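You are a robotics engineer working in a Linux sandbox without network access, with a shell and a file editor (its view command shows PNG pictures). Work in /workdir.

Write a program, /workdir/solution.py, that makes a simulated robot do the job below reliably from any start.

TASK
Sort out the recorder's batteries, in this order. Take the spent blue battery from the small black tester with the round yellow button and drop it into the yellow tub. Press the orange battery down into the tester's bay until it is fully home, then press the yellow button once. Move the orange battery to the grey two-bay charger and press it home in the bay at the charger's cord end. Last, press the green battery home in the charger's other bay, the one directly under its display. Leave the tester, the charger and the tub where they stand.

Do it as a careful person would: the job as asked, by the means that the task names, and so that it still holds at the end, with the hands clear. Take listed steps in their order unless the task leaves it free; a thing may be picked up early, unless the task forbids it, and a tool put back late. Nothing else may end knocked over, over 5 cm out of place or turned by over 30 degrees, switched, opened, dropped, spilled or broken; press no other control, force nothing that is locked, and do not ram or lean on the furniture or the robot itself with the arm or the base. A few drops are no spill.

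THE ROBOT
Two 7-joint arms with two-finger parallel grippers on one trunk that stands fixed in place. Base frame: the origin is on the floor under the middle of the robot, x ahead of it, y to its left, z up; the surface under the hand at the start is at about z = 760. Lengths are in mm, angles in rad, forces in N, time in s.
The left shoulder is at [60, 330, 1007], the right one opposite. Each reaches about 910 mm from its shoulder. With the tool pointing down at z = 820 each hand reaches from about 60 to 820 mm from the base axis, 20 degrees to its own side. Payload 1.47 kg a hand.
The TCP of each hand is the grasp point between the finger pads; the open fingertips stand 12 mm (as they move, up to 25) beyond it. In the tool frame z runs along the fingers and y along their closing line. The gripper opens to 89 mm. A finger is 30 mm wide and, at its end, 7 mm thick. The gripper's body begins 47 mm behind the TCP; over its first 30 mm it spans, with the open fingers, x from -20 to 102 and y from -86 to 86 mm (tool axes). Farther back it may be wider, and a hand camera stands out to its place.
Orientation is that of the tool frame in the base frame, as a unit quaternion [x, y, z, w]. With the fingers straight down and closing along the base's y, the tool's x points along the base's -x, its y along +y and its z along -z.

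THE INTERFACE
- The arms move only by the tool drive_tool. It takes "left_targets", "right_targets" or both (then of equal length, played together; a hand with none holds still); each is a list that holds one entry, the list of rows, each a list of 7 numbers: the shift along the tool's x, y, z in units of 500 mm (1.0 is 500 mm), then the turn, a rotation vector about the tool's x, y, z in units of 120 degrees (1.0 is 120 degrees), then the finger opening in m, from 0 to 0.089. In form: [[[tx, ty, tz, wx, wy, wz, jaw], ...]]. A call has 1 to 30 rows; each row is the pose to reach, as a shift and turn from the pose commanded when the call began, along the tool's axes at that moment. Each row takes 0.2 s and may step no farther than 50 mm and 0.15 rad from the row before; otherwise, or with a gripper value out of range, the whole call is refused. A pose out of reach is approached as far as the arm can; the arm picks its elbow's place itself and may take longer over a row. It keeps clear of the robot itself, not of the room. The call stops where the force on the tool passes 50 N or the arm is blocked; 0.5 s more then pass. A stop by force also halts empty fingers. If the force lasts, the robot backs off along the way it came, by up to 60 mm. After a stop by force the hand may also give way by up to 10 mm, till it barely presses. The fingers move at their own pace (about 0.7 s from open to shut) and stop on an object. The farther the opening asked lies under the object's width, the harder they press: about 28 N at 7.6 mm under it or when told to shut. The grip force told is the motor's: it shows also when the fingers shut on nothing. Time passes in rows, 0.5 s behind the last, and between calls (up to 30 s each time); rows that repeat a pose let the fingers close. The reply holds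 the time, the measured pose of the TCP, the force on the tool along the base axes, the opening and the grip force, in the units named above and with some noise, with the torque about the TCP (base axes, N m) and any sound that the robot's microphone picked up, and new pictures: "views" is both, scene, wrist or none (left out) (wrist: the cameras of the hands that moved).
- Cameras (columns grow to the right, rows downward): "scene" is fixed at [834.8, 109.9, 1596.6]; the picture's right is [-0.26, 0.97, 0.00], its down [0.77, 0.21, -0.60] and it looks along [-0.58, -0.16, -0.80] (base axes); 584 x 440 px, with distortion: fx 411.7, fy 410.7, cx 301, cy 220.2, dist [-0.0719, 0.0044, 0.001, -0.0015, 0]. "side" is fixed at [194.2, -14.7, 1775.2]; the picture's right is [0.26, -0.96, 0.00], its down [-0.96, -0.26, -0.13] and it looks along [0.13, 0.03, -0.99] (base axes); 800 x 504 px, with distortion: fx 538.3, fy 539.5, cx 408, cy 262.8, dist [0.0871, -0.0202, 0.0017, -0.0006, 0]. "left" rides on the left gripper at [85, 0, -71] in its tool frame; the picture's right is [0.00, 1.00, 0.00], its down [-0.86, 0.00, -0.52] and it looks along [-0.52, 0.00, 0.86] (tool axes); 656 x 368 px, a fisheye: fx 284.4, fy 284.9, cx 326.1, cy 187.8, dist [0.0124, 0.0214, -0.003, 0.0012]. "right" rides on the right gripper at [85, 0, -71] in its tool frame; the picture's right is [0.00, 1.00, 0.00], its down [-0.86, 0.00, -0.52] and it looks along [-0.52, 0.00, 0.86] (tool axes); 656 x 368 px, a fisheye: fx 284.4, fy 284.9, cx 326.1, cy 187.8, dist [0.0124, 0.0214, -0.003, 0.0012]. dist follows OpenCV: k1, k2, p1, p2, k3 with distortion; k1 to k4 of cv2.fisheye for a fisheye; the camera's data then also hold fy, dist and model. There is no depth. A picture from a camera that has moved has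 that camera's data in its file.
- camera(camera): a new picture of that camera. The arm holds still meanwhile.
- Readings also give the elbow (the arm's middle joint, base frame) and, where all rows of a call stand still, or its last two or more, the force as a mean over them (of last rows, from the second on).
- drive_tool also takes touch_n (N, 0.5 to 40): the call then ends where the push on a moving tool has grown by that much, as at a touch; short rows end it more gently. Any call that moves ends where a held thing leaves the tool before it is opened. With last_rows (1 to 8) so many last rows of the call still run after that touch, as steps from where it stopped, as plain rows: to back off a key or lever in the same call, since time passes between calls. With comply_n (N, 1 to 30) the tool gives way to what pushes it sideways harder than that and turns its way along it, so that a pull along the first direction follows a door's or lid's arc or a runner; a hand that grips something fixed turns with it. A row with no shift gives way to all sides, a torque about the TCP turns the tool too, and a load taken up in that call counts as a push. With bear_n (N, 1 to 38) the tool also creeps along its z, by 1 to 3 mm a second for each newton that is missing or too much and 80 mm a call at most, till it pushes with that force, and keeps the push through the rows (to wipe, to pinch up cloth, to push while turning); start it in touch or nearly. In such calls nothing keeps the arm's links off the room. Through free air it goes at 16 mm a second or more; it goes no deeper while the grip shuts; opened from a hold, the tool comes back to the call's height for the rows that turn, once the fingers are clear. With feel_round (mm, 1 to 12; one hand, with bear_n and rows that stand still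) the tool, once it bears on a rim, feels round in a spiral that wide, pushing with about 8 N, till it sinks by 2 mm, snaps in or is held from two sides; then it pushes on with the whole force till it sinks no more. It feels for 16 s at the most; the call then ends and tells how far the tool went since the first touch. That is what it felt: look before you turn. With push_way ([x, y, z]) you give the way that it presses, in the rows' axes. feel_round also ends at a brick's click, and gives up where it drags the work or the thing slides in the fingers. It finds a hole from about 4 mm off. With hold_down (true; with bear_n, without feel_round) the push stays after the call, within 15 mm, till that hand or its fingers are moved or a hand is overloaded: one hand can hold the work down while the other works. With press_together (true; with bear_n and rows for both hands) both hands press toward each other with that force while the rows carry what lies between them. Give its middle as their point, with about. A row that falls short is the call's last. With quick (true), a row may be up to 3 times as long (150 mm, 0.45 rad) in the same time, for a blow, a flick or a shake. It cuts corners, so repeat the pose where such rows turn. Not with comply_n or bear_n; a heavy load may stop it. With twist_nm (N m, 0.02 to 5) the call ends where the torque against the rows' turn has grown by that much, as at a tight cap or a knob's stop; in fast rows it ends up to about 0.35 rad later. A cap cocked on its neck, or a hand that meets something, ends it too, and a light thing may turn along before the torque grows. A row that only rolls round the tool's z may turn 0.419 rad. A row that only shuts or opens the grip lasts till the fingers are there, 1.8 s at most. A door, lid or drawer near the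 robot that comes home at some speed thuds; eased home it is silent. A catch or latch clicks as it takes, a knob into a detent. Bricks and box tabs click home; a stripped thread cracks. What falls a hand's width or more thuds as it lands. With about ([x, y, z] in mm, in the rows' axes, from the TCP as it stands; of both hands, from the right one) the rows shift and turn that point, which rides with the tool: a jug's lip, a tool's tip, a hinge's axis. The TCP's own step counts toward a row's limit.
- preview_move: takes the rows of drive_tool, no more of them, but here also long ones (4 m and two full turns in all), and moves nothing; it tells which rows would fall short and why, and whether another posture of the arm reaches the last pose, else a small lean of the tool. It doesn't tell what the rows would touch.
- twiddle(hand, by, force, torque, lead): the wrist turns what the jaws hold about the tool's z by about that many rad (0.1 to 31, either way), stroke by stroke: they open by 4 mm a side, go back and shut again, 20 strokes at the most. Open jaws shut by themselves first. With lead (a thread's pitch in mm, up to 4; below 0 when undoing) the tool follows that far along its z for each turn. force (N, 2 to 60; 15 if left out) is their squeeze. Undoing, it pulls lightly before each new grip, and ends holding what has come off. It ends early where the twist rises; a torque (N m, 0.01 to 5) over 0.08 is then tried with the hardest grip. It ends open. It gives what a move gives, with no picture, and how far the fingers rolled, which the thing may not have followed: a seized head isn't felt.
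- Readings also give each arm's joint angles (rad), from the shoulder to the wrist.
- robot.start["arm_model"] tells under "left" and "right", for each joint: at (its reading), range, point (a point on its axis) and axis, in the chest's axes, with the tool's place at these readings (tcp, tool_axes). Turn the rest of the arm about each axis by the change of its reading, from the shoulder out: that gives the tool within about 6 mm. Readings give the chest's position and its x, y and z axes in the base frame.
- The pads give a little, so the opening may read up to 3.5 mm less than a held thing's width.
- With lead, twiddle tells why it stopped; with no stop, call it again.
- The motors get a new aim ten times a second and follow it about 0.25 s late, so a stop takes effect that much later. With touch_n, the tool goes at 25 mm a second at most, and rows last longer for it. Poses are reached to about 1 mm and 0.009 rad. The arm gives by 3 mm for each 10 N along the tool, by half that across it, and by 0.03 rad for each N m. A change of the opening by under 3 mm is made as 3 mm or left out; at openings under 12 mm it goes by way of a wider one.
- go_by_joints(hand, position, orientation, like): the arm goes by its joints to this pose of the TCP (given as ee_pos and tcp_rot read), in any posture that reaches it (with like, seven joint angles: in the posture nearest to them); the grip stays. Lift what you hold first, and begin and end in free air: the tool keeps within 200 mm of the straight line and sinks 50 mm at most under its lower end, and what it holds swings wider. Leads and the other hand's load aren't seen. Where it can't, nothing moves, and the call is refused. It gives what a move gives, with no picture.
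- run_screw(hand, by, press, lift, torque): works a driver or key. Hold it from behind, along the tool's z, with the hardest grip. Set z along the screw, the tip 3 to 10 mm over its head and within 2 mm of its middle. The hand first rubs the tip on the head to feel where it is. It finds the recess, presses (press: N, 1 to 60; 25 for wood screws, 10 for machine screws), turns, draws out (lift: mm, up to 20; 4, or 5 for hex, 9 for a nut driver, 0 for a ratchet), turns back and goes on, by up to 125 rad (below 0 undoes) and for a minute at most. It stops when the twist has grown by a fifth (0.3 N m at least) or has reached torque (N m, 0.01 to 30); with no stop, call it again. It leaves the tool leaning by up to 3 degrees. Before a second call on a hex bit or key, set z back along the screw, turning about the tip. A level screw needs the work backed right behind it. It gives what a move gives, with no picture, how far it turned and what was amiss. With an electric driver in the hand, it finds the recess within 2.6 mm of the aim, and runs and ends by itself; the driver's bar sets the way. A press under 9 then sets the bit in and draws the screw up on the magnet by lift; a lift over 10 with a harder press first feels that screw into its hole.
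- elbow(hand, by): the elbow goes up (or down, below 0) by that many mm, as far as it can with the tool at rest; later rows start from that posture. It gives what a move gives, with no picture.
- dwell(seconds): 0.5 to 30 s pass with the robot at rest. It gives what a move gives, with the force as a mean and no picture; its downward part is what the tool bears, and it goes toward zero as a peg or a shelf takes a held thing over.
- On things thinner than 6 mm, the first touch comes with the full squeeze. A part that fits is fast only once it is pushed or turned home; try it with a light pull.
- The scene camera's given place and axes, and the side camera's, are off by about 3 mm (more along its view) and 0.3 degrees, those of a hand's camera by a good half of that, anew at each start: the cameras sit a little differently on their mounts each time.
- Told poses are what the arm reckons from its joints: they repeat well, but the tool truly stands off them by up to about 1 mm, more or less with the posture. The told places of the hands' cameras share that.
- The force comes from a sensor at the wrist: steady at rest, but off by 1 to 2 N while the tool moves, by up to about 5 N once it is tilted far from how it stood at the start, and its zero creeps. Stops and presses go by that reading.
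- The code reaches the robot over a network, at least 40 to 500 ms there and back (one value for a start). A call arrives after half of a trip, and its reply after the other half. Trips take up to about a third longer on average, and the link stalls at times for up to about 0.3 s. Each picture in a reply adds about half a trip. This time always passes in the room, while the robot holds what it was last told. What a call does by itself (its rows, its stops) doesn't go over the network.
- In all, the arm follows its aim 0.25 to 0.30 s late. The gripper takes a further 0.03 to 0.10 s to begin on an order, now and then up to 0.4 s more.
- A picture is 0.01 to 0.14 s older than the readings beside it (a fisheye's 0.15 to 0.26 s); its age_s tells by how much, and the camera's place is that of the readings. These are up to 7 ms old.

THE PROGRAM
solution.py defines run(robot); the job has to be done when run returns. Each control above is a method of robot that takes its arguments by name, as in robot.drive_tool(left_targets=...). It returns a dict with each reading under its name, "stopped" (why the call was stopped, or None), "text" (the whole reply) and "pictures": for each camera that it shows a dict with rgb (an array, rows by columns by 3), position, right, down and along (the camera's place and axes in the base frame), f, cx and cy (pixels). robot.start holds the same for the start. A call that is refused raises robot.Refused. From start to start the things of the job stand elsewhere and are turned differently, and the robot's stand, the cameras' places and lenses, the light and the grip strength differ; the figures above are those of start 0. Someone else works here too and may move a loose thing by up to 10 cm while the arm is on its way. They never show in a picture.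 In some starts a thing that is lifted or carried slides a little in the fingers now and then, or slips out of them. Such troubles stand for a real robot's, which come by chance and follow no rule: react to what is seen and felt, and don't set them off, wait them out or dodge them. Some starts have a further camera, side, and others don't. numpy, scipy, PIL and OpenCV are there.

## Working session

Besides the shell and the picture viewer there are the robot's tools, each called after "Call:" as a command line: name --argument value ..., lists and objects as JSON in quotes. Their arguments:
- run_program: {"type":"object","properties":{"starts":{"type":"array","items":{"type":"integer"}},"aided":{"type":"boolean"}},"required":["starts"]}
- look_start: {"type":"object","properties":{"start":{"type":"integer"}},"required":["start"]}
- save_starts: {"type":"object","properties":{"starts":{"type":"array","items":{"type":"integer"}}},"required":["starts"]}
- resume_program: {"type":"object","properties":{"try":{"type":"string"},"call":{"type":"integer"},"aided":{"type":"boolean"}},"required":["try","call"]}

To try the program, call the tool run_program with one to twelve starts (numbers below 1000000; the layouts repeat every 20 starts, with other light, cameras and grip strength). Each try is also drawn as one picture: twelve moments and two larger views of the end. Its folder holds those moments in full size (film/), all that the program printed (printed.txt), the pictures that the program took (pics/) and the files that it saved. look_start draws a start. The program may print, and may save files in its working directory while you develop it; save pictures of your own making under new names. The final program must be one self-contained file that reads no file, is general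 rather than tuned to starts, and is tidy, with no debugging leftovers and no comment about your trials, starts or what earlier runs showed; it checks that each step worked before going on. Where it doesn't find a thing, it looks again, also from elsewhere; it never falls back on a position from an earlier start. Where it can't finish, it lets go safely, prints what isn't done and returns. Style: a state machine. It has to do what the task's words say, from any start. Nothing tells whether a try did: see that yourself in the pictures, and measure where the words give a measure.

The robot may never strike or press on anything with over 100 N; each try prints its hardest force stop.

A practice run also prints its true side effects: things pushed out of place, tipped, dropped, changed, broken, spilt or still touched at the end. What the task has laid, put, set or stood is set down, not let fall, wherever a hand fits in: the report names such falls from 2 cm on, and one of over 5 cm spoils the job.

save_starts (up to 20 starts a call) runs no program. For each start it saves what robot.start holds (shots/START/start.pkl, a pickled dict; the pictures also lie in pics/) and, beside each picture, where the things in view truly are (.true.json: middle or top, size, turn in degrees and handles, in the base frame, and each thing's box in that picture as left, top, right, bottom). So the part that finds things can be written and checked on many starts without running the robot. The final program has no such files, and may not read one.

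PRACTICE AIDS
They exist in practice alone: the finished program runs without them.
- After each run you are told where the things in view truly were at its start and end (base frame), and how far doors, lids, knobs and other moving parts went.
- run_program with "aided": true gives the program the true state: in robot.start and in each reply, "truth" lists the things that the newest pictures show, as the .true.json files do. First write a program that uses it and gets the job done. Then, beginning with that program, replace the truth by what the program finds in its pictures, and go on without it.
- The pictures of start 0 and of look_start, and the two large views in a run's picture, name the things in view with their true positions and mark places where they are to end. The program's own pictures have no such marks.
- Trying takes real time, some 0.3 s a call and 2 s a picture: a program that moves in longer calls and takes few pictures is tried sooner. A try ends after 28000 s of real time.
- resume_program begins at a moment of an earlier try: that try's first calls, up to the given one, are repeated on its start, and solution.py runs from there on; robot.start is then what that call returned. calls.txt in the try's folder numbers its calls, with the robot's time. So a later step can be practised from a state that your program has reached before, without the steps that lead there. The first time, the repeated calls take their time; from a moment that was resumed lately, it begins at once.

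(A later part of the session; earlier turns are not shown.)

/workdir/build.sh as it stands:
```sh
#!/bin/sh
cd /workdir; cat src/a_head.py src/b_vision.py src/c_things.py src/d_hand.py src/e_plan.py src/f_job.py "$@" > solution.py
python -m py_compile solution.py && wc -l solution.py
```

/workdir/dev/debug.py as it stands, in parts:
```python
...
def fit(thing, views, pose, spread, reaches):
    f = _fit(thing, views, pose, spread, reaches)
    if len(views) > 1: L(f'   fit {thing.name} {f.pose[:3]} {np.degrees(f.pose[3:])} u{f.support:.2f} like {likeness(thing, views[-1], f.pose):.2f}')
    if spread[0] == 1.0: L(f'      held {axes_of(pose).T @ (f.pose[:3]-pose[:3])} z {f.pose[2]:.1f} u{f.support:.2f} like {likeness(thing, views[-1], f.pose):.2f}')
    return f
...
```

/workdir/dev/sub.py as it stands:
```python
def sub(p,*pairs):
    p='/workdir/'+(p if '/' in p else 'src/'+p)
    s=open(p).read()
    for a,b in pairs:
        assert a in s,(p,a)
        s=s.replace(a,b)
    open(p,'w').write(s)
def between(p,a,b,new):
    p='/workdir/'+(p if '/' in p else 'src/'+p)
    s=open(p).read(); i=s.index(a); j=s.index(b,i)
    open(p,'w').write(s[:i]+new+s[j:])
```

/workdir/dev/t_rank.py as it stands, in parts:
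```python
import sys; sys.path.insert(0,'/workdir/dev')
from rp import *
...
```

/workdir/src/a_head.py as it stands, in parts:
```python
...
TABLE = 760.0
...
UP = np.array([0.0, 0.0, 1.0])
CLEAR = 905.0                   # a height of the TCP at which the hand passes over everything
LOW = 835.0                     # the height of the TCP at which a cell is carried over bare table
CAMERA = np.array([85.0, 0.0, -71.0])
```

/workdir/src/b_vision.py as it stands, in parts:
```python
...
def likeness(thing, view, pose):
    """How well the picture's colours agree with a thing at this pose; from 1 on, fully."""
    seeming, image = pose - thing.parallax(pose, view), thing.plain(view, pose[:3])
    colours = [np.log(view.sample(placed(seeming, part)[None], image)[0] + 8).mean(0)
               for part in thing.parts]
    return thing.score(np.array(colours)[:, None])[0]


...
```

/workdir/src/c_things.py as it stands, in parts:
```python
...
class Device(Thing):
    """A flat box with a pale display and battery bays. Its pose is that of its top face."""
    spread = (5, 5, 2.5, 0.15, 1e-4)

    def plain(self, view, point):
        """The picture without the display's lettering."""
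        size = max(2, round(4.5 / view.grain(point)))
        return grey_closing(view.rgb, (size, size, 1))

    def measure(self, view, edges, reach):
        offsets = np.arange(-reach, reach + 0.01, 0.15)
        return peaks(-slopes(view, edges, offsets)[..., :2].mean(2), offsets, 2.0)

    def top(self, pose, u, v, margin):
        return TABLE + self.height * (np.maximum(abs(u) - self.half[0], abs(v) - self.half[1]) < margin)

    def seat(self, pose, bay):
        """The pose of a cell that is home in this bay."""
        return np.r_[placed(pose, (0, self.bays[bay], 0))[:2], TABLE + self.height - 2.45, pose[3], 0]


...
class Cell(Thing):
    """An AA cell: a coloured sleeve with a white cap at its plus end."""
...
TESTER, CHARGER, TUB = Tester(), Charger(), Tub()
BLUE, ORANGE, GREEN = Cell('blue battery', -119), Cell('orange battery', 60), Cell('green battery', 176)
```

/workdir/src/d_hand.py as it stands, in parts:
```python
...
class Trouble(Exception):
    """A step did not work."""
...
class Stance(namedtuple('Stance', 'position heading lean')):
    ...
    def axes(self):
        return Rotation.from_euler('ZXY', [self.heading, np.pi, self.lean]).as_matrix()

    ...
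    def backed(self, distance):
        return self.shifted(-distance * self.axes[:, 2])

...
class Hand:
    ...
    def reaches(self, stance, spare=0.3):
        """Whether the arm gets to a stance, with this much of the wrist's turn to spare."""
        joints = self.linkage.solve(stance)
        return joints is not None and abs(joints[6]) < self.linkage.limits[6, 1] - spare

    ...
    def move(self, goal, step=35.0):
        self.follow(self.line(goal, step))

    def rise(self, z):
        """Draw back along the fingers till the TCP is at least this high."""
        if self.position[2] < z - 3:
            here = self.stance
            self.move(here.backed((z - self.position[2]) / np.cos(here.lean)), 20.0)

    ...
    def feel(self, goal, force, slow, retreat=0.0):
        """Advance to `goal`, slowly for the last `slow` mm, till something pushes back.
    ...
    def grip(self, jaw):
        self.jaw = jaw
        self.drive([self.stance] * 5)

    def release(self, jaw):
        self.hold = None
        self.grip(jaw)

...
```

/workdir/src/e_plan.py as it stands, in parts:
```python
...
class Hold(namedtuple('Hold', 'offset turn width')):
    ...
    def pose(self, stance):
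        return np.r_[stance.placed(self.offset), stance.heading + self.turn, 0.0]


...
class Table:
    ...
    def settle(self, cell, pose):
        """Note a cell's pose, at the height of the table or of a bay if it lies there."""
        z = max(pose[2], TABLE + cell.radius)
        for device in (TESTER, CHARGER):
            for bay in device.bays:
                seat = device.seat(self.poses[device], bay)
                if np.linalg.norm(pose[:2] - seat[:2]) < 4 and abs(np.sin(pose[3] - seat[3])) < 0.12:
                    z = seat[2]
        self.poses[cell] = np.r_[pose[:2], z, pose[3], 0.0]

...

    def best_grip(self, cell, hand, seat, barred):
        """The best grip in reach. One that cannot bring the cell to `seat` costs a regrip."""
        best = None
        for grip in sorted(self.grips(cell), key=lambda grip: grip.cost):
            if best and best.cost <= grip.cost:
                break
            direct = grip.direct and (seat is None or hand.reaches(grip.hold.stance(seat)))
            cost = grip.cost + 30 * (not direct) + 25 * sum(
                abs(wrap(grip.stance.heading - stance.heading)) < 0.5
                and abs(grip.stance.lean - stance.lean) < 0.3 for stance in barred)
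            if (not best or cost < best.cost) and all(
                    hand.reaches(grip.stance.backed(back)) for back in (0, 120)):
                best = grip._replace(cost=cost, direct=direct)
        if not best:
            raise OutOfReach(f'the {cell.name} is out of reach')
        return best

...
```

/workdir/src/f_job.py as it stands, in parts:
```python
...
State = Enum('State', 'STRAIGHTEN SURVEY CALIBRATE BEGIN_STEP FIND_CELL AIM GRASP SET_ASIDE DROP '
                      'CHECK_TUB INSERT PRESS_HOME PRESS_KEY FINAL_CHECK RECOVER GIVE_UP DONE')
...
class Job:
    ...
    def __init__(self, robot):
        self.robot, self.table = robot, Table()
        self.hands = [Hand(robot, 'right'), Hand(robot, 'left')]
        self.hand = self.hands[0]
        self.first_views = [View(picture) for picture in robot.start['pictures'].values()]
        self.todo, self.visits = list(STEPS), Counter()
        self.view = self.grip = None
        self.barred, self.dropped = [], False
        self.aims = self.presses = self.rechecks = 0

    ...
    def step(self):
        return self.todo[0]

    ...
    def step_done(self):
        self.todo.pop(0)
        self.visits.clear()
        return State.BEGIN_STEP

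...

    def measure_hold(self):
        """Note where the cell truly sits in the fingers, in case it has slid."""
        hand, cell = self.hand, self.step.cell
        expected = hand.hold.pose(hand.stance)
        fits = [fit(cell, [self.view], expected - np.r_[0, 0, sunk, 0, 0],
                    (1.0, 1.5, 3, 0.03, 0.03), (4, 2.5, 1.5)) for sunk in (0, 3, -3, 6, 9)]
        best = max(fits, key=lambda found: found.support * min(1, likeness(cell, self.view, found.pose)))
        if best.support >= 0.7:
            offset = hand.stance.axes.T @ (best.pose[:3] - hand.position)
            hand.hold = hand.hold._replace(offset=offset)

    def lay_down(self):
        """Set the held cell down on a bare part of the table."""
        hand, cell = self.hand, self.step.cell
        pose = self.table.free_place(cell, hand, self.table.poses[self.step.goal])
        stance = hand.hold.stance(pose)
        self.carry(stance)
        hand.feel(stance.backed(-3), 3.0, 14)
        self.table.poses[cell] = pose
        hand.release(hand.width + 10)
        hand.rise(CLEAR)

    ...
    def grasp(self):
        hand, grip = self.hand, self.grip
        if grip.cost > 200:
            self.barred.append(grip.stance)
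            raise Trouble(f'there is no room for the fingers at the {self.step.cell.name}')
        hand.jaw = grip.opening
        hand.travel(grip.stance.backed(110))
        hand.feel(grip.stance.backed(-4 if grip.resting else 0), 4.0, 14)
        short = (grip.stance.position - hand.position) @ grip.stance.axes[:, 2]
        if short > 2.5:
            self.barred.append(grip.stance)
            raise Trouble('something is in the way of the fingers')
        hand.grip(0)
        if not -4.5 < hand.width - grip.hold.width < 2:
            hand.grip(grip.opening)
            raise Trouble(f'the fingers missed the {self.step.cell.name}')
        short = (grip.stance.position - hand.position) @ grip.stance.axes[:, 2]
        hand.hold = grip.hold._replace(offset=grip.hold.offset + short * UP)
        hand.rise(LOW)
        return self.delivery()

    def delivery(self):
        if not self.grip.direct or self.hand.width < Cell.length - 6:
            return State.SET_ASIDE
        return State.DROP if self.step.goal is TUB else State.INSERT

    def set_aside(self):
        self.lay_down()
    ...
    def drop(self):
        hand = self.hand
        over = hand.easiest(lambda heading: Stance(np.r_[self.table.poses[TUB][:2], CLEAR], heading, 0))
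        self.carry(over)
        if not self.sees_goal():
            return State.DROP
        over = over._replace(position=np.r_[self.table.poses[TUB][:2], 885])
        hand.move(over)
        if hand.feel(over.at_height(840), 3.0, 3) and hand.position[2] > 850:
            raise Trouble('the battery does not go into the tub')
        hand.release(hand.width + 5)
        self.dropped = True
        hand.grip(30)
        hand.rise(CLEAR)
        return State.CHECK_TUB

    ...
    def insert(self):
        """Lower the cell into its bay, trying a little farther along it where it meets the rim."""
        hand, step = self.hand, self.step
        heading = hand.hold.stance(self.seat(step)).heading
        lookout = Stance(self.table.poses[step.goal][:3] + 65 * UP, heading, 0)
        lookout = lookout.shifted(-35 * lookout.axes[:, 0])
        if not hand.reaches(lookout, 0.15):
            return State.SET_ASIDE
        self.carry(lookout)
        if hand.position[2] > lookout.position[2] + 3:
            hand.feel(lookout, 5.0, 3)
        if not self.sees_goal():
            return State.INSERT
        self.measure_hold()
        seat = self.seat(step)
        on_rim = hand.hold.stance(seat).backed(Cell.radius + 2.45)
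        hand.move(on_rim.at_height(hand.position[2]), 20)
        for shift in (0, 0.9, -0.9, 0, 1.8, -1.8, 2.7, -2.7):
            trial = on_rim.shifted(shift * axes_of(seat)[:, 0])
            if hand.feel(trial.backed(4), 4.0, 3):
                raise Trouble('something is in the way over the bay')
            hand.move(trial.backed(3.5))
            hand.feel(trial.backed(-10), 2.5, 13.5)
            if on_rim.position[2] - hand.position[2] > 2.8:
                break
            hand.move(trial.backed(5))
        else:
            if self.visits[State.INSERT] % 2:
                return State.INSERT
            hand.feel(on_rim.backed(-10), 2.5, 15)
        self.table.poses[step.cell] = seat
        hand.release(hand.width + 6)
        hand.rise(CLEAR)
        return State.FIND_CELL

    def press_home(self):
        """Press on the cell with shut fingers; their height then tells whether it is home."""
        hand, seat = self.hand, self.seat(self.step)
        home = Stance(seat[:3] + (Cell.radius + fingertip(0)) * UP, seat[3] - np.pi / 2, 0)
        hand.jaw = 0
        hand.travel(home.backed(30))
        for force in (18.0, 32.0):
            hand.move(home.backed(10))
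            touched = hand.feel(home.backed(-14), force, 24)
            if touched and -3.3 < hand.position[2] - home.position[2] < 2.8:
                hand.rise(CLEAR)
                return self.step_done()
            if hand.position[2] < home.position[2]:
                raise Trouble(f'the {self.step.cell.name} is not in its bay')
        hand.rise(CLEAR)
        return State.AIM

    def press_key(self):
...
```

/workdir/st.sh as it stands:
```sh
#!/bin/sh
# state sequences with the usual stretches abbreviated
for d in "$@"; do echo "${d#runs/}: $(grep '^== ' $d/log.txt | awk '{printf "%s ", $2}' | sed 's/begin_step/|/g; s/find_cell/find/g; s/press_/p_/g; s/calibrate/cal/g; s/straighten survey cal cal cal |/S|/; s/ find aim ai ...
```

```bash
cd /workdir && ./st.sh runs/019_start22; grep -n "hold\|held\|^INS\|^== \|left the\|grip cost" runs/019_start22/log.txt | cut -c1-170 | sed -n 8,140p
```

```text
019_start22: S|T|I|K|Iaim aim grasp insert recover find p_home aim aim grasp insert find p_home | find aim aim grasp set_asideI|F  0.53 0.27 
77:== aim t=84 right todo=5
78:   grip cost 8.9 [ 470.2 -190.7  803.6] turn 90 lean 0 off [ 0.   0.  25.3] open 62 rest True direct True 0.2s
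85:== aim t=89 right todo=5
86:   grip cost 8.9 [ 470.1 -191.2  803.6] turn 90 lean 0 off [ 0.   0.  25.3] open 62 rest True direct True 0.2s
87:== grasp t=89 right todo=5
92:== drop t=100 right todo=5
101:== check_tub t=114 right todo=5
105:== begin_step t=119 right todo=4
106:== find_cell t=119 right todo=4
117:== aim t=129 right todo=4
118:   grip cost 2.0 [ 391.  -243.7  788. ] turn 90 lean 0 off [ 0.   0.  20.8] open 62 rest False direct True 0.2s
125:== aim t=134 right todo=4
126:   grip cost 1.2 [ 391.  -243.6  788. ] turn 90 lean 0 off [ 0.   0.  20.8] open 62 rest False direct True 0.2s
127:== grasp t=134 right todo=4
132:== insert t=146 right todo=4
136:      held [ 0.4  2.9 -2.8] z 820.9 u1.00 like 0.92
137:      held [0.4 3.  0.1] z 820.9 u1.00 like 0.93
138:      held [ 0.4  2.9 -5.8] z 821.0 u1.00 like 0.92
139:      held [ 0.6 -1.1  0.9] z 818.6 u0.65 like 0.86
140:      held [ 0.6 -1.1  3.8] z 818.5 u0.65 like 0.87
141:   hold [ 0.   0.  21.1] -> [-3.  -0.4 24. ]
146:INS right orang tester u 0.84 v 0.37 w 3.22 heldu -0.42 touched True
149:== find_cell t=162 right todo=4
156:== press_home t=164 right todo=4
162:== begin_step t=174 right todo=3
163:== press_key t=174 right todo=3
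171:== begin_step t=183 right todo=2
172:== find_cell t=183 right todo=2
180:== aim t=187 right todo=2
181:   grip cost 8.9 [ 470.1 -189.7  803.6] turn 90 lean 0 off [ 0.   0.  25.3] open 62 rest True direct True 0.1s
188:== aim t=191 right todo=2
189:   grip cost 8.9 [ 470.1 -190.2  803.6] turn 90 lean 0 off [ 0.   0.  25.3] open 62 rest True direct True 0.2s
190:== grasp t=191 right todo=2
195:== insert t=203 right todo=2
199:      held [ 0.5  3.3 -3.3] z 821.2 u1.00 like 1.27
200:      held [ 0.5  3.3 -0.3] z 821.2 u1.00 like 1.26
201:      held [ 0.5  3.2 -6.3] z 821.3 u1.00 like 1.26
202:      held [0.5 3.3 2.6] z 821.2 u1.00 like 1.26
203:      held [ 0.2 -0.   3.1] z 818.7 u0.75 like 0.76
204:   hold [ 0.   0.  24.9] -> [-3.3 -0.5 28.2]
209:INS right orang charger u -1.36 v -0.50 w 6.29 heldu -0.49 touched True
212:== find_cell t=218 right todo=2
219:== press_home t=221 right todo=2
227:== aim t=235 right todo=2
228:   grip cost 8.9 [389.  -53.2 809.8] turn 90 lean 0 off [ 0.   0.  25.3] open 62 rest True direct True 0.2s
235:== aim t=237 right todo=2
236:   grip cost 8.9 [388.9 -54.  809.8] turn 90 lean 0 off [ 0.   0.  25.3] open 62 rest True direct True 0.2s
237:== grasp t=237 right todo=2
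242:== insert t=249 right todo=2
247:      held [ 0.5  3.2 -3.4] z 822.3 u0.90 like 1.27
248:      held [ 0.5  3.1 -0.3] z 822.3 u0.90 like 1.27
249:      held [ 0.5  3.1 -6.3] z 822.4 u0.90 like 1.27
250:      held [ 0.4 -0.7  0.1] z 819.7 u0.83 like 0.91
251:      held [ 0.3 -0.5  2.8] z 819.5 u0.92 like 0.86
252:   hold [ 0.   0.  24.9] -> [-3.1 -0.5 28.2]
254:   r 3 zmax 829 to [390.  -54.1 826.4] h4 l0.00 err [-0.5 -0.5  9.8] w0.0 q [-1.2  1.9  0.4] {'touch_n': 4.0} stopped in row 1 (right hand): the held thing left the t
255:== recover t=254 right todo=2
257:== find_cell t=258 right todo=2
264:== press_home t=260 right todo=2
272:== aim t=273 right todo=2
273:   grip cost 8.9 [387.4 -51.1 809.8] turn 90 lean 0 off [ 0.   0.  25.3] open 62 rest True direct True 0.2s
280:== aim t=276 right todo=2
281:   grip cost 8.9 [387.4 -51.2 809.8] turn 90 lean 0 off [ 0.   0.  25.3] open 62 rest True direct True 0.2s
282:== grasp t=276 right todo=2
287:== insert t=287 right todo=2
292:      held [ 0.4 -1.8 -1.2] z 823.6 u1.00 like 1.28
293:      held [ 0.4 -1.8  1.8] z 823.6 u1.00 like 1.28
294:      held [ 0.4 -1.9 -4. ] z 823.7 u1.00 like 1.28
295:      held [ 0.4 -1.7  4.7] z 823.5 u1.00 like 1.28
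296:      held [ 0.4 -1.7  7.7] z 823.4 u1.00 like 1.28
297:   hold [ 0.   0.  26.7] -> [ 1.8 -0.4 27.8]
302:INS right orang charger u -0.09 v 0.34 w 0.24 heldu -0.38 touched False
305:== find_cell t=300 right todo=2
312:== press_home t=303 right todo=2
318:== begin_step t=313 right todo=1
319:== find_cell t=313 right todo=1
330:== aim t=320 right todo=1
331:   grip cost 30.0 [470.1  29.8 788.1] turn 0 lean 0 off [ 0.   0.  20.9] open 32 rest False direct False 0.2s
338:== aim t=327 right todo=1
339:   grip cost 30.0 [470.7  29.9 788.1] turn 0 lean 0 off [ 0.   0.  20.9] open 32 rest False direct False 0.2s
340:== grasp t=327 right todo=1
345:== set_aside t=338 right todo=1
350:== find_cell t=354 right todo=1
357:== aim t=357 right todo=1
358:   grip cost 0.0 [519.6 -19.8 788. ] turn 90 lean 0 off [ 0.   0.  20.8] open 62 rest False direct True 0.2s
364:== aim t=362 right todo=1
365:   grip cost 0.0 [519.7 -19.4 789.9] turn 90 lean 0 off [ 0.   0.  20.8] open 62 rest False direct True 0.2s
366:== grasp t=362 right todo=1
371:== insert t=374 right todo=1
375:      held [ 0.2  1.6 -2. ] z 829.0 u0.90 like 1.19
376:      held [0.2 1.6 1.1] z 829.0 u0.90 like 1.19
377:      held [ 0.2  1.6 -4.9] z 829.1 u0.90 like 1.19
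378:      held [0.2 1.7 4.1] z 829.0 u0.90 like 1.19
379:      held [ 0.4 -3.   4.8] z 826.8 u0.53 like -0.45
380:   hold [ 0.   0.  21.6] -> [-1.6 -0.2 23.5]
385:INS right green charger u -0.57 v 0.27 w 8.74 heldu -0.20 touched True
390:INS right green charger u 1.67 v 0.54 w 3.53 heldu -0.20 touched True
393:== find_cell t=395 right todo=1
400:== press_home t=398 right todo=1
406:== begin_step t=408 right todo=0
407:== final_check t=408 right todo=0
```

```bash
cd /workdir && grep -h "^   hold" runs/01[6789]_*/log.txt | tr -d '[]' | awk '{printf "%5.1f %5.1f %5.1f | %5.1f %5.1f %5.1f  perp %5.1f along %5.1f\n",$2,$3,$4,$6-$2,$7-$3,$8-$4, ($6-$2)*0.74+($8-$4)*0.67, -($6-$2)*0.67+($8-$4)*0.74}' | sort -k11 -n | awk '{print}' | head -120
```

```text
  0.0   0.0  25.1 |  -0.2  -0.1  -1.9  perp  -1.4 along  -1.3
 -6.0   0.0  25.4 |  -0.7  -0.1  -2.4  perp  -2.1 along  -1.3
  0.0   0.0  26.7 |   1.8  -0.4   1.1  perp   2.1 along  -0.4
  0.0   0.0  27.5 |  -1.6  -0.0  -1.6  perp  -2.3 along  -0.1
  0.0   0.0  20.9 |   0.0   0.0   0.0  perp   0.0 along   0.0
  6.0   0.0  21.3 |   0.6   0.0   0.7  perp   0.9 along   0.1
  6.0   0.0  21.1 |  -0.3  -0.4   0.2  perp  -0.1 along   0.3
  0.0   0.0  20.8 |   0.8  -0.0   1.4  perp   1.5 along   0.5
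  0.0   0.0  21.5 |  -0.8   0.0  -0.1  perp  -0.7 along   0.5
 -6.0   0.0  21.3 |  -0.9   0.8  -0.1  perp  -0.7 along   0.5
 -6.9   0.8  21.2 |  -0.4   0.0   0.3  perp  -0.1 along   0.5
  0.0   0.0  25.8 |  -1.0  -0.0   0.0  perp  -0.7 along   0.7
  0.0   0.0  25.4 |  -0.8   0.0   0.4  perp  -0.3 along   0.8
  0.0   0.0  25.6 |  -0.5  -0.0   0.6  perp   0.0 along   0.8
  0.0   0.0  20.3 |  -0.7   0.0   0.6  perp  -0.1 along   0.9
  0.0   0.0  25.3 |  -0.5   0.0   0.8  perp   0.2 along   0.9
  0.0   0.0  21.2 |  -0.9  -0.0   0.6  perp  -0.3 along   1.0
  0.0   0.0  21.2 |  -0.7  -0.0   0.8  perp   0.0 along   1.1
  0.0   0.0  21.2 |  -1.7  -0.1   0.0  perp  -1.3 along   1.1
  0.0   0.0  22.0 |  -0.6   0.0   0.9  perp   0.2 along   1.1
  0.0   0.0  20.4 |  -1.0  -0.0   0.7  perp  -0.3 along   1.2
  0.0   0.0  21.5 |  -1.4  -0.0   0.3  perp  -0.8 along   1.2
  0.0   0.0  25.5 |  -1.4  -0.0   0.4  perp  -0.8 along   1.2
  0.0   0.0  26.1 |  -1.4   0.3   0.4  perp  -0.8 along   1.2
  0.0   0.0  20.5 |   0.5  -0.0   2.2  perp   1.8 along   1.3
  0.0   0.0  21.3 |  -0.8  -0.0   1.1  perp   0.1 along   1.3
  0.0   0.0  21.4 |  -1.0   0.0   0.9  perp  -0.1 along   1.3
  0.0   0.0  24.5 |  -1.4   0.0   0.5  perp  -0.7 along   1.3
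  0.0   0.0  20.5 |  -1.4  -0.3   0.6  perp  -0.6 along   1.4
  0.0   0.0  21.6 |  -0.5   0.0   1.4  perp   0.6 along   1.4
  0.0   0.0  24.8 |  -1.4   0.0   0.6  perp  -0.6 along   1.4
  0.0   0.0  25.8 |  -1.6  -0.1   0.5  perp  -0.8 along   1.4
  0.0   0.0  21.4 |  -1.4  -0.0   0.7  perp  -0.6 along   1.5
  0.0   0.0  28.8 |  -1.2  -0.0   1.0  perp  -0.2 along   1.5
  6.0   0.0  20.1 |  -1.2   0.0   1.0  perp  -0.2 along   1.5
  0.0   0.0  21.0 |  -1.4   0.2   0.9  perp  -0.4 along   1.6
  0.0   0.0  28.8 |  -1.5  -0.0   0.8  perp  -0.6 along   1.6
  0.0   0.0  20.4 |  -0.4   0.0   1.9  perp   1.0 along   1.7
  0.0   0.0  25.5 |  -1.5   0.0   1.0  perp  -0.4 along   1.7
  0.0   0.0  26.1 |  -1.4  -0.0   1.0  perp  -0.4 along   1.7
  0.0   0.0  20.5 |  -1.8   0.0   0.8  perp  -0.8 along   1.8
  0.0   0.0  21.4 |  -1.4  -0.0   1.2  perp  -0.2 along   1.8
  0.0   0.0  25.3 |  -1.7  -0.0   0.9  perp  -0.7 along   1.8
  0.0   0.0  20.6 |  -1.9   0.0   0.9  perp  -0.8 along   1.9
  0.0   0.0  20.8 |  -0.6  -0.3   2.0  perp   0.9 along   1.9
  0.0   0.0  21.1 |  -1.3   0.0   1.4  perp  -0.0 along   1.9
  0.0   0.0  21.3 |  -2.5  -0.0   0.3  perp  -1.6 along   1.9
  0.0   0.0  25.4 |  -0.6  -0.5   2.0  perp   0.9 along   1.9
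  0.0   0.0  25.7 |  -1.5  -0.0   1.2  perp  -0.3 along   1.9
  0.0   0.0  25.7 |  -2.1   0.1   0.7  perp  -1.1 along   1.9
  0.0   0.0  25.8 |  -2.3  -0.0   0.5  perp  -1.4 along   1.9
  0.0   0.0  21.0 |  -0.5   0.0   2.2  perp   1.1 along   2.0
  0.0   0.0  21.3 |  -1.6   0.0   1.2  perp  -0.4 along   2.0
  0.0   0.0  20.1 |  -1.2  -0.3   1.7  perp   0.3 along   2.1
  0.0   0.0  21.0 |  -1.5  -0.0   1.5  perp  -0.1 along   2.1
  0.0   0.0  21.4 |  -0.4   0.0   2.5  perp   1.4 along   2.1
  0.0   0.0  21.5 |  -1.6   0.0   1.4  perp  -0.2 along   2.1
  0.0   0.0  25.3 |  -2.2   0.0   0.9  perp  -1.0 along   2.1
  0.0   0.0  25.7 |  -2.0  -0.2   1.0  perp  -0.8 along   2.1
  0.0   0.0  20.6 |  -1.6   0.0   1.5  perp  -0.2 along   2.2
  0.0   0.0  20.8 |  -1.9  -0.0   1.2  perp  -0.6 along   2.2
  0.0   0.0  20.8 |  -2.1  -0.2   1.1  perp  -0.8 along   2.2
  0.0   0.0  21.6 |  -1.6  -0.0   1.5  perp  -0.2 along   2.2
  0.0   0.0  20.4 |  -2.0   0.0   1.3  perp  -0.6 along   2.3
  0.0   0.0  20.4 |  -2.8   0.0   0.6  perp  -1.7 along   2.3
  0.0   0.0  25.5 |  -2.4  -0.0   1.0  perp  -1.1 along   2.3
  0.0   0.0  25.7 |  -2.6  -0.8   0.8  perp  -1.4 along   2.3
  0.0   0.0  20.9 |  -0.5  -0.0   2.9  perp   1.6 along   2.5
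  0.0   0.0  21.1 |  -1.4  -0.0   2.1  perp   0.4 along   2.5
  0.0   0.0  21.6 |  -1.6  -0.2   1.9  perp   0.1 along   2.5
  0.0   0.0  25.6 |  -2.4  -0.0   1.2  perp  -1.0 along   2.5
  0.0   0.0  20.7 |  -2.4  -0.0   1.4  perp  -0.8 along   2.6
  0.0   0.0  25.7 |  -1.3   0.0   2.4  perp   0.6 along   2.6
 -6.0   0.0  21.5 |  -2.7  -0.0   1.1  perp  -1.3 along   2.6
  0.0   0.0  21.2 |  -2.2  -0.0   1.7  perp  -0.5 along   2.7
  0.0   0.0  25.7 |  -2.1  -0.0   1.7  perp  -0.4 along   2.7
  0.0   0.0  20.7 |  -1.4  -0.0   2.5  perp   0.6 along   2.8
  0.0   0.0  21.2 |  -1.8  -0.0   2.2  perp   0.1 along   2.8
  0.0   0.0  20.9 |  -2.8  -0.8   1.4  perp  -1.1 along   2.9
  0.0   0.0  21.1 |  -1.1   0.3   2.9  perp   1.1 along   2.9
  0.0   0.0  21.5 |  -0.4  -1.2   3.6  perp   2.1 along   2.9
  0.0   0.0  21.5 |  -2.4  -0.0   1.8  perp  -0.6 along   2.9
 -6.0   0.0  20.8 |  -1.8  -0.0   3.1  perp   0.7 along   3.5
  0.0   0.0  21.1 |  -1.4  -0.0   3.7  perp   1.4 along   3.7
  6.0   0.0  21.2 |  -1.7   0.0   4.0  perp   1.4 along   4.1
  0.0   0.0  21.1 |  -3.0  -0.4   2.9  perp  -0.3 along   4.2
  0.0   0.0  24.9 |  -3.1  -0.5   3.3  perp  -0.1 along   4.5
  0.0   0.0  24.9 |  -3.3  -0.5   3.3  perp  -0.2 along   4.7
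  0.0   0.0  20.6 |  -4.1  -0.0   4.5  perp  -0.0 along   6.1
```

```bash
cd /workdir && sed -n 163,212p runs/019_start22/log.txt | grep -v "see \|look\|held" | cut -c1-150; for d in runs/01[89]_*; do echo -n "$d "; grep -o "q \[[^]]*\]" $d/log.txt | tr -d 'q[]' | awk '{a=$2<0?-$2:$2; if(a>m)m=a} END{print m}'; done
```

```text
== press_key t=174 right todo=3
   r 4 zmax 905 to [ 429.6 -211.9  905. ] h20 l0.25 err [-0.7  0.2  0.6] w0.0 q [-0.5  0.8 -0.5]  
   r 4 zmax 905 to [ 498.6 -169.   905. ] h-0 l0.00 err [ 0.2 -0.1 -0.4] w0.0 q [-0.9  1.3  0.6]  
   r 2 zmax 870 to [ 498.6 -169.   835. ] h-0 l0.00 err [-0.1  0.8 -0.1] w0.0 q [-0.7  1.1  0.7]  
   r 1 zmax 812 to [ 498.6 -169.   812. ] h-0 l0.00 err [0.  0.  0.3] w0.0 q [-0.6  1.   0.7]  
   r 17 zmax 813 to [ 498.6 -169.   813. ] h-0 l0.00 err [-0.2 -1.2 14.1] w0.0 q [-0.7  1.1  0.7] {'touch_n': 8.0, 'last_rows': 2}  heard: click
== begin_step t=183 right todo=2
== find_cell t=183 right todo=2
   r 4 zmax 905 to [ 498.2 -170.2  905. ] h-0 l0.00 err [1.1 0.2 0.5] w0.0 q [-0.9  1.3  0.5]  
   r 4 zmax 905 to [ 409.  -212.1  905. ] h20 l0.25 err [-1.2 -0.3 -0.4] w0.0 q [-0.5  0.8 -0.5]  
== aim t=187 right todo=2
   grip cost 8.9 [ 470.1 -189.7  803.6] turn 90 lean 0 off [ 0.   0.  25.3] open 62 rest True direct True 0.1s
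   r 4 zmax 914 to [ 470.1 -189.7  913.6] h0 l0.00 err [-0.   0.9 -0.2] w0.0 q [-1.1  1.3  0.1]  
   fit orange battery [ 470.1 -190.2  781.1] [90.2 -1.1] u0.83 like 1.28
== aim t=191 right todo=2
   grip cost 8.9 [ 470.1 -190.2  803.6] turn 90 lean 0 off [ 0.   0.  25.3] open 62 rest True direct True 0.2s
== grasp t=191 right todo=2
   r 1 zmax 914 to [ 470.1 -190.2  913.6] h0 l0.00 err [-0.3 -0.5 -0. ] w62.0 q [-1.1  1.3  0.1]  
   r 15 zmax 889 to [ 470.1 -190.2  799.6] h0 l0.00 err [0.7 0.4 1.6] w62.0 q [-1.7  2.  -0.1] {'touch_n': 4.0} stopped in row 15 (right hand): the fo
   r 5 zmax 801 to [ 470.8 -189.8  801.2] h0 l0.01 err [0.9 0.4 2. ] w50.4 q [-1.7  2.  -0.1]  
   r 2 zmax 835 to [ 471.4 -189.4  835. ] h0 l0.01 err [-1.1 -0.4 -2.6] w50.4 q [-1.6  1.9  0. ]  
== insert t=203 right todo=2
   r 12 zmax 849 to [380.1 -52.  849.3] h3 l0.00 err [ 0.3 -0.3  0.2] w50.4 q [-1.   1.7  0.4]  
   hold [ 0.   0.  24.9] -> [-3.3 -0.5 28.2]
   r 1 zmax 849 to [390.1 -53.4 849.4] h4 l0.00 err [-0.3  0.1 -0.1] w50.4 q [-1.1  1.8  0.4]  
   r 3 zmax 829 to [390.1 -53.4 826.3] h4 l0.00 err [ 0.3 -0.  -0.3] w50.4 q [-1.2  1.9  0.3] {'touch_n': 4.0} 
   r 1 zmax 826 to [390.1 -53.4 825.8] h4 l0.00 err [-0.6  1.4 -0. ] w50.4 q [-1.2  1.9  0.3]  
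   r 11 zmax 825 to [390.1 -53.4 812.3] h4 l0.00 err [ 0.5 -1.3  6.7] w50.4 q [-1.2  1.9  0.3] {'touch_n': 2.5} 
   r 5 zmax 819 to [390.6 -54.7 819. ] h4 l0.00 err [-0.2  0.3  0. ] w56.4 q [-1.2  1.9  0.3]  
   r 5 zmax 905 to [390.2 -54.4 905. ] h4 l0.00 err [ 0.4  0.1 -0.2] w56.4 q [-0.7  1.3  0.4]  
== find_cell t=218 right todo=2
runs/018_start12 0.9
runs/018_start14 1.4
runs/018_start15 2.
runs/018_start16 2.2
runs/018_start17 2.2
runs/018_start18 2.6
runs/018_start19 1.
runs/018_start4 2.7
runs/018_start7 2.3
runs/019_start21 2.1
runs/019_start22 2.1
runs/019_start23 2.4
runs/019_start25 2.3
runs/019_start26 2.1
runs/019_start28 1.1
runs/019_start30 1.
runs/019_start33 1.2
```

```bash
cd /workdir && grep -h "^INS" runs/01[6789]_*/log.txt | awk '{print $3,$4,$6,$8,$10,$14}' | sort -k5 -n | column -c 200
```

```text
bash: column: command not found
```

```bash
cd /workdir && grep -h "^INS" runs/01[6789]_*/log.txt | awk '{print substr($3,1,1) substr($4,1,1),$6,$8,$10,substr($14,1,1)}' | sort -k4 -n | paste - - - - - - | cut -c1-200
```

```text
oc 0.13 0.14 -1.14 F	oc -0.26 0.21 -1.10 F	oc -0.36 0.51 -1.09 F	oc -1.37 -0.53 -0.92 F	oc 0.22 0.67 -0.91 F	oc 0.21 -0.36 -0.67 F
oc 0.16 0.40 -0.60 F	oc 0.31 -0.04 -0.57 F	oc -1.48 0.75 -0.55 F	oc -0.27 0.28 -0.54 F	oc -0.66 0.62 -0.51 F	oc 0.20 0.35 -0.50 F
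oc 0.54 0.24 -0.47 F	oc -0.28 0.12 -0.45 F	oc 0.29 -0.06 -0.44 F	oc -0.02 0.43 -0.43 F	oc 0.54 -0.22 -0.40 F	oc 0.58 -0.35 -0.25 F
oc -0.02 -0.54 -0.20 F	oc -0.27 0.86 -0.16 F	oc 0.19 0.40 -0.05 F	oc -0.19 -0.72 -0.04 T	oc 0.49 0.48 0.01 F	gc 0.82 0.36 0.06 F
oc -0.09 0.34 0.24 F	ot -2.43 -0.37 0.37 T	oc 0.58 -0.02 0.44 F	gc 0.43 -0.01 1.25 T	ot -0.58 -0.08 1.38 T	gc 0.22 0.28 1.52 T
gc 0.14 0.39 1.58 T	ot 0.60 -0.12 1.63 T	gc -0.01 0.00 1.68 T	gc 0.15 -0.14 1.72 T	ot 0.31 -0.49 1.84 T	gc 0.13 -0.08 2.06 T
gc 0.25 -0.27 2.07 T	gc -0.23 -0.20 2.34 T	gc 0.03 -0.26 2.66 T	gc -0.11 0.13 2.68 T	gc -0.12 -0.88 2.69 T	ot 0.12 -0.21 2.71 T
gc -0.74 -0.19 2.76 T	ot -0.07 -0.49 2.76 T	gc -0.48 -0.27 2.77 T	ot -0.36 -0.50 2.78 T	oc -0.07 -0.35 3.02 T	gc 0.07 0.29 3.05 T
ot 0.26 -0.51 3.07 T	gc -0.17 -0.10 3.08 T	gc 0.15 -0.16 3.08 T	gc 0.53 0.59 3.10 T	ot -0.82 -0.16 3.18 T	ot 0.47 -0.12 3.20 T
gc 0.40 0.20 3.22 T	ot -0.15 -0.15 3.22 T	ot -0.68 -0.19 3.22 T	ot 0.84 0.37 3.22 T	ot -0.12 -0.07 3.25 T	ot 0.51 -0.34 3.33 T
gc 1.67 0.54 3.53 T	gc -0.70 -0.09 3.54 T	oc 0.45 0.31 3.79 T	ot 0.13 0.50 3.79 T	ot -0.50 0.30 3.80 T	ot 0.08 0.02 3.83 T
ot 0.84 0.30 3.83 T	ot 0.35 0.22 3.98 T	ot -0.38 -0.34 4.05 T	ot -0.90 -0.19 4.13 T	gc 0.01 -0.43 4.17 T	gc -0.05 0.65 4.18 T
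gc 0.08 0.05 4.19 T	ot -0.14 0.01 4.34 T	ot 0.09 -0.47 4.51 T	ot -0.15 -1.34 4.57 T	ot 0.41 -0.53 4.58 T	gc -0.58 -0.45 4.61 T
ot 0.37 -0.35 4.73 T	ot -0.52 -0.13 4.80 T	gc -0.34 -0.21 4.84 T	oc 1.04 -0.59 5.50 T	oc -1.36 -0.50 6.29 T	gc 0.48 0.15 6.56 T
gc 1.30 0.11 6.74 T	gc -0.09 -0.68 6.78 T	gc -0.98 0.55 6.91 T	gc -0.16 -0.85 7.31 T	gc 0.83 -0.61 7.44 T	gc 0.78 -0.59 7.71 T
gc -0.09 -0.41 7.82 T	gc 0.99 -0.25 7.91 T	gc -1.11 0.55 8.06 T	gc -0.75 0.11 8.07 T	oc 1.59 0.06 8.17 T	oc 1.12 0.10 8.19 T
gc -0.09 0.03 8.21 T	oc 0.59 0.20 8.21 T	gc 1.62 0.01 8.24 T	gc -0.21 0.15 8.25 T	gc 0.82 -0.50 8.26 T	oc 0.56 -0.01 8.28 T
gc -0.42 -0.51 8.31 T	oc -0.45 -0.17 8.38 T	gc -0.11 -0.43 8.41 T	oc 1.74 -0.70 8.44 T	gc -0.40 -0.45 8.45 T	oc -1.12 -0.04 8.45 T
ot 1.28 -0.02 8.48 T	ot 0.19 -0.70 8.58 T	oc 0.10 -0.03 8.64 T	oc -0.11 0.30 8.66 T	oc 0.21 0.58 8.66 T	gc -0.64 -0.84 8.67 T
gc -0.57 0.27 8.74 T	gc -0.91 -0.31 8.76 T	ot 1.52 -0.16 8.76 T	gc -0.68 -0.14 8.77 T	oc 0.13 -0.68 8.80 T	gc -2.53 -0.09 8.91 T
ot -0.37 -0.51 8.94 T	ot 2.07 -0.01 8.98 T	gc -3.99 -0.06 8.99 T	ot 0.58 0.23 9.00 T	ot 0.62 0.14 9.05 T	gc 1.82 0.00 9.07 T
ot -0.08 -0.21 9.08 T	ot 0.22 -0.58 9.08 T	gc -0.92 0.14 9.09 T	gc -1.30 -0.53 9.22 T	ot 0.32 0.34 9.38 T	ot 0.78 0.39 9.40 T
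gc -1.33 -0.65 9.41 T	gc -1.76 0.38 9.41 T	gc -3.46 -1.01 9.41 T	gc 1.39 -0.42 9.51 T	gc 2.85 0.46 9.56 T	gc 1.91 -0.16 9.61 T
```

```bash
cd /workdir && grep -h -B1 "^INS" runs/01[6789]_*/log.txt | grep -o " w5[0-9.]* \| w4[0-9.]* " | sort | uniq -c | paste - - - - - - - -; ls shots | wc -l; for d in shots/*; do ls $d/pics | grep -c side; done | sort | uniq -c; for d in runs/01[89]_*; do ls $d/pics | grep -c side; done | paste -s
```

```text
      1  w49.6 	      1  w49.7 	     22  w50.3 	     71  w50.4 	     34  w50.5 	      7  w50.6 	      1  w51.5 	      1  w51.9 
20
     20 3
10	10	12	10	12	10	10	10	10	10	16	10	10	10	10	10	16
```

```bash
cd /workdir && cp -r src src_v019 && cat > /tmp/e1.py <<'EOF'
import sys; sys.path.insert(0,'/workdir/dev')
from sub import *
between('f_job.py', "    def measure_hold(self):", "    def lay_down(self):", '''    def measure_hold(self):
        """Note where the cell truly sits in the fingers, in case it has slid.

        The picture only shows a shift across its line of sight; a large one counts as downward.
        """
        hand, cell, taken = self.hand, self.step.cell, self.grip.hold
        expected = taken.pose(hand.stance)
        fits = [fit(cell, [self.view], expected - np.r_[0, 0, sunk, 0, 0],
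                    (1.0, 1.5, 3, 0.03, 0.03), (4, 2.5, 1.5)) for sunk in (0, 3, -3, 6, 9)]
        best = max(fits, key=lambda found: found.support * min(1, likeness(cell, self.view, found.pose)))
        if best.support >= 0.7:
            x, y, z = hand.stance.axes.T @ (best.pose - expected)[:3]
            back, _, down = CAMERA - taken.offset
            across = x - z * back / down
            x = np.clip(0.6 * across, -2.0, 1.2)
            hand.hold = taken._replace(offset=taken.offset + [x, y, (x - across) * down / back])

''')
sub('f_job.py',
("""        hand.hold = grip.hold._replace(offset=grip.hold.offset + short * UP)
        hand.rise(LOW)
        return self.delivery()

    def delivery(self):
        if not self.grip.direct or self.hand.width < Cell.length - 6:
            return State.SET_ASIDE
        return State.DROP if self.step.goal is TUB else State.INSERT
""", """        hand.hold = grip.hold._replace(offset=grip.hold.offset + short * UP)
        self.grip, self.insertions = grip._replace(hold=hand.hold), 0
        hand.rise(LOW)
        return self.delivery()

    def delivery(self):
        if self.step.goal is TUB:
            return State.DROP
        return State.INSERT if self.grip.direct else State.SET_ASIDE
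"""),
("self.aims = self.presses = self.rechecks = 0", "self.aims = self.insertions = self.presses = self.rechecks = 0"),
("""        hand.release(hand.width + 5)
        self.dropped = True
""", """        hand.release(hand.width + 5)
        self.dropped, self.table.poses[BLUE] = True, np.r_[over.position[:2], TABLE + 11, 0, 0]
"""),
("""        if not hand.reaches(lookout, 0.15):
            return State.SET_ASIDE
""", """        askew = hand.width > Cell.length + 0.7 and self.visits[State.SET_ASIDE] < 2
        if askew or self.insertions >= 2 or not hand.reaches(lookout, 0.15):
            return State.SET_ASIDE
"""),
("""        self.measure_hold()
        seat = self.seat(step)
        on_rim = hand.hold.stance(seat).backed(Cell.radius + 2.45)
""", """        self.measure_hold()
        self.insertions += 1
        seat = self.seat(step)
        on_rim = hand.hold.stance(seat).backed(Cell.radius + Device.recess)
        sunk_in = on_rim.position[2] - 2.8 - max(0.0, hand.hold.offset[2] - self.grip.hold.offset[2])
"""),
("""            if on_rim.position[2] - hand.position[2] > 2.8:
                break
            hand.move(trial.backed(5))
        else:
            if self.visits[State.INSERT] % 2:
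                return State.INSERT
            hand.feel(on_rim.backed(-10), 2.5, 15)
        self.table.poses[step.cell] = seat
        hand.release(hand.width + 6)
        hand.rise(CLEAR)
        return State.FIND_CELL
""", """            if hand.position[2] < sunk_in:
                self.table.poses[step.cell] = seat
                hand.release(hand.width + 6)
                hand.rise(CLEAR)
                return State.FIND_CELL
            hand.move(trial.backed(5))
        return State.INSERT
"""),
("""        for force in (18.0, 32.0):
            hand.move(home.backed(10))
            touched = hand.feel(home.backed(-14), force, 24)
            if touched and -3.3 < hand.position[2] - home.position[2] < 2.8:
                hand.rise(CLEAR)
                return self.step_done()
            if hand.position[2] < home.position[2]:
                raise Trouble(f'the {self.step.cell.name} is not in its bay')
        hand.rise(CLEAR)
        return State.AIM
""", """        hand.move(home.backed(9))
        force = 18.0 if self.visits[State.PRESS_HOME] < 3 else 32.0
        hand.feel(home.backed(-24), force, 33)
        proud = hand.position[2] - home.position[2]
        hand.rise(CLEAR)
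        if proud < -3.3:
            raise Trouble(f'the {self.step.cell.name} is not in its bay')
        return self.step_done() if proud < 2.8 else State.AIM
"""))
sub('c_things.py', ("    spread = (5, 5, 2.5, 0.15, 1e-4)\n\n    def plain", "    spread, recess = (5, 5, 2.5, 0.15, 1e-4), 2.45\n\n    def plain"),
 ("TABLE + self.height - 2.45, pose[3], 0]", "TABLE + self.height - self.recess, pose[3], 0]"))
sub('e_plan.py',
("""        z = max(pose[2], TABLE + cell.radius)
""", """        z = pose[2] if pose[2] > TABLE + cell.radius + 4 else TABLE + cell.radius
"""),
("""    def best_grip(self, cell, hand, seat, barred):
""", """    def suits(self, hold, cell, hand, seat):
        \"\"\"Whether a hold brings the cell to this seat, its fingers off the cell in the next bay.\"\"\"
        stance = hold.stance(seat)
        return hand.reaches(stance) and all(
            np.linalg.norm(stance.position[:2] - pose[:2]) > 19 for thing, pose in self.poses.items()
            if isinstance(thing, Cell) and thing is not cell)

    def best_grip(self, cell, hand, seat, barred):
"""),
("direct = grip.direct and (seat is None or hand.reaches(grip.hold.stance(seat)))", "direct = seat is None or grip.direct and self.suits(grip.hold, cell, hand, seat)"))
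EOF
python /tmp/e1.py && ./build.sh dev/debug.py && grep -n "direct" src/*.py
```

```text
1396 solution.py
src/e_plan.py:17:Grip = namedtuple('Grip', 'cost stance hold opening resting direct')
src/e_plan.py:140:            direct = seat is None or grip.direct and self.suits(grip.hold, cell, hand, seat)
src/e_plan.py:141:            cost = grip.cost + 30 * (not direct) + 25 * sum(
src/e_plan.py:146:                best = grip._replace(cost=cost, direct=direct)
src/f_job.py:285:        return State.INSERT if self.grip.direct else State.SET_ASIDE
```

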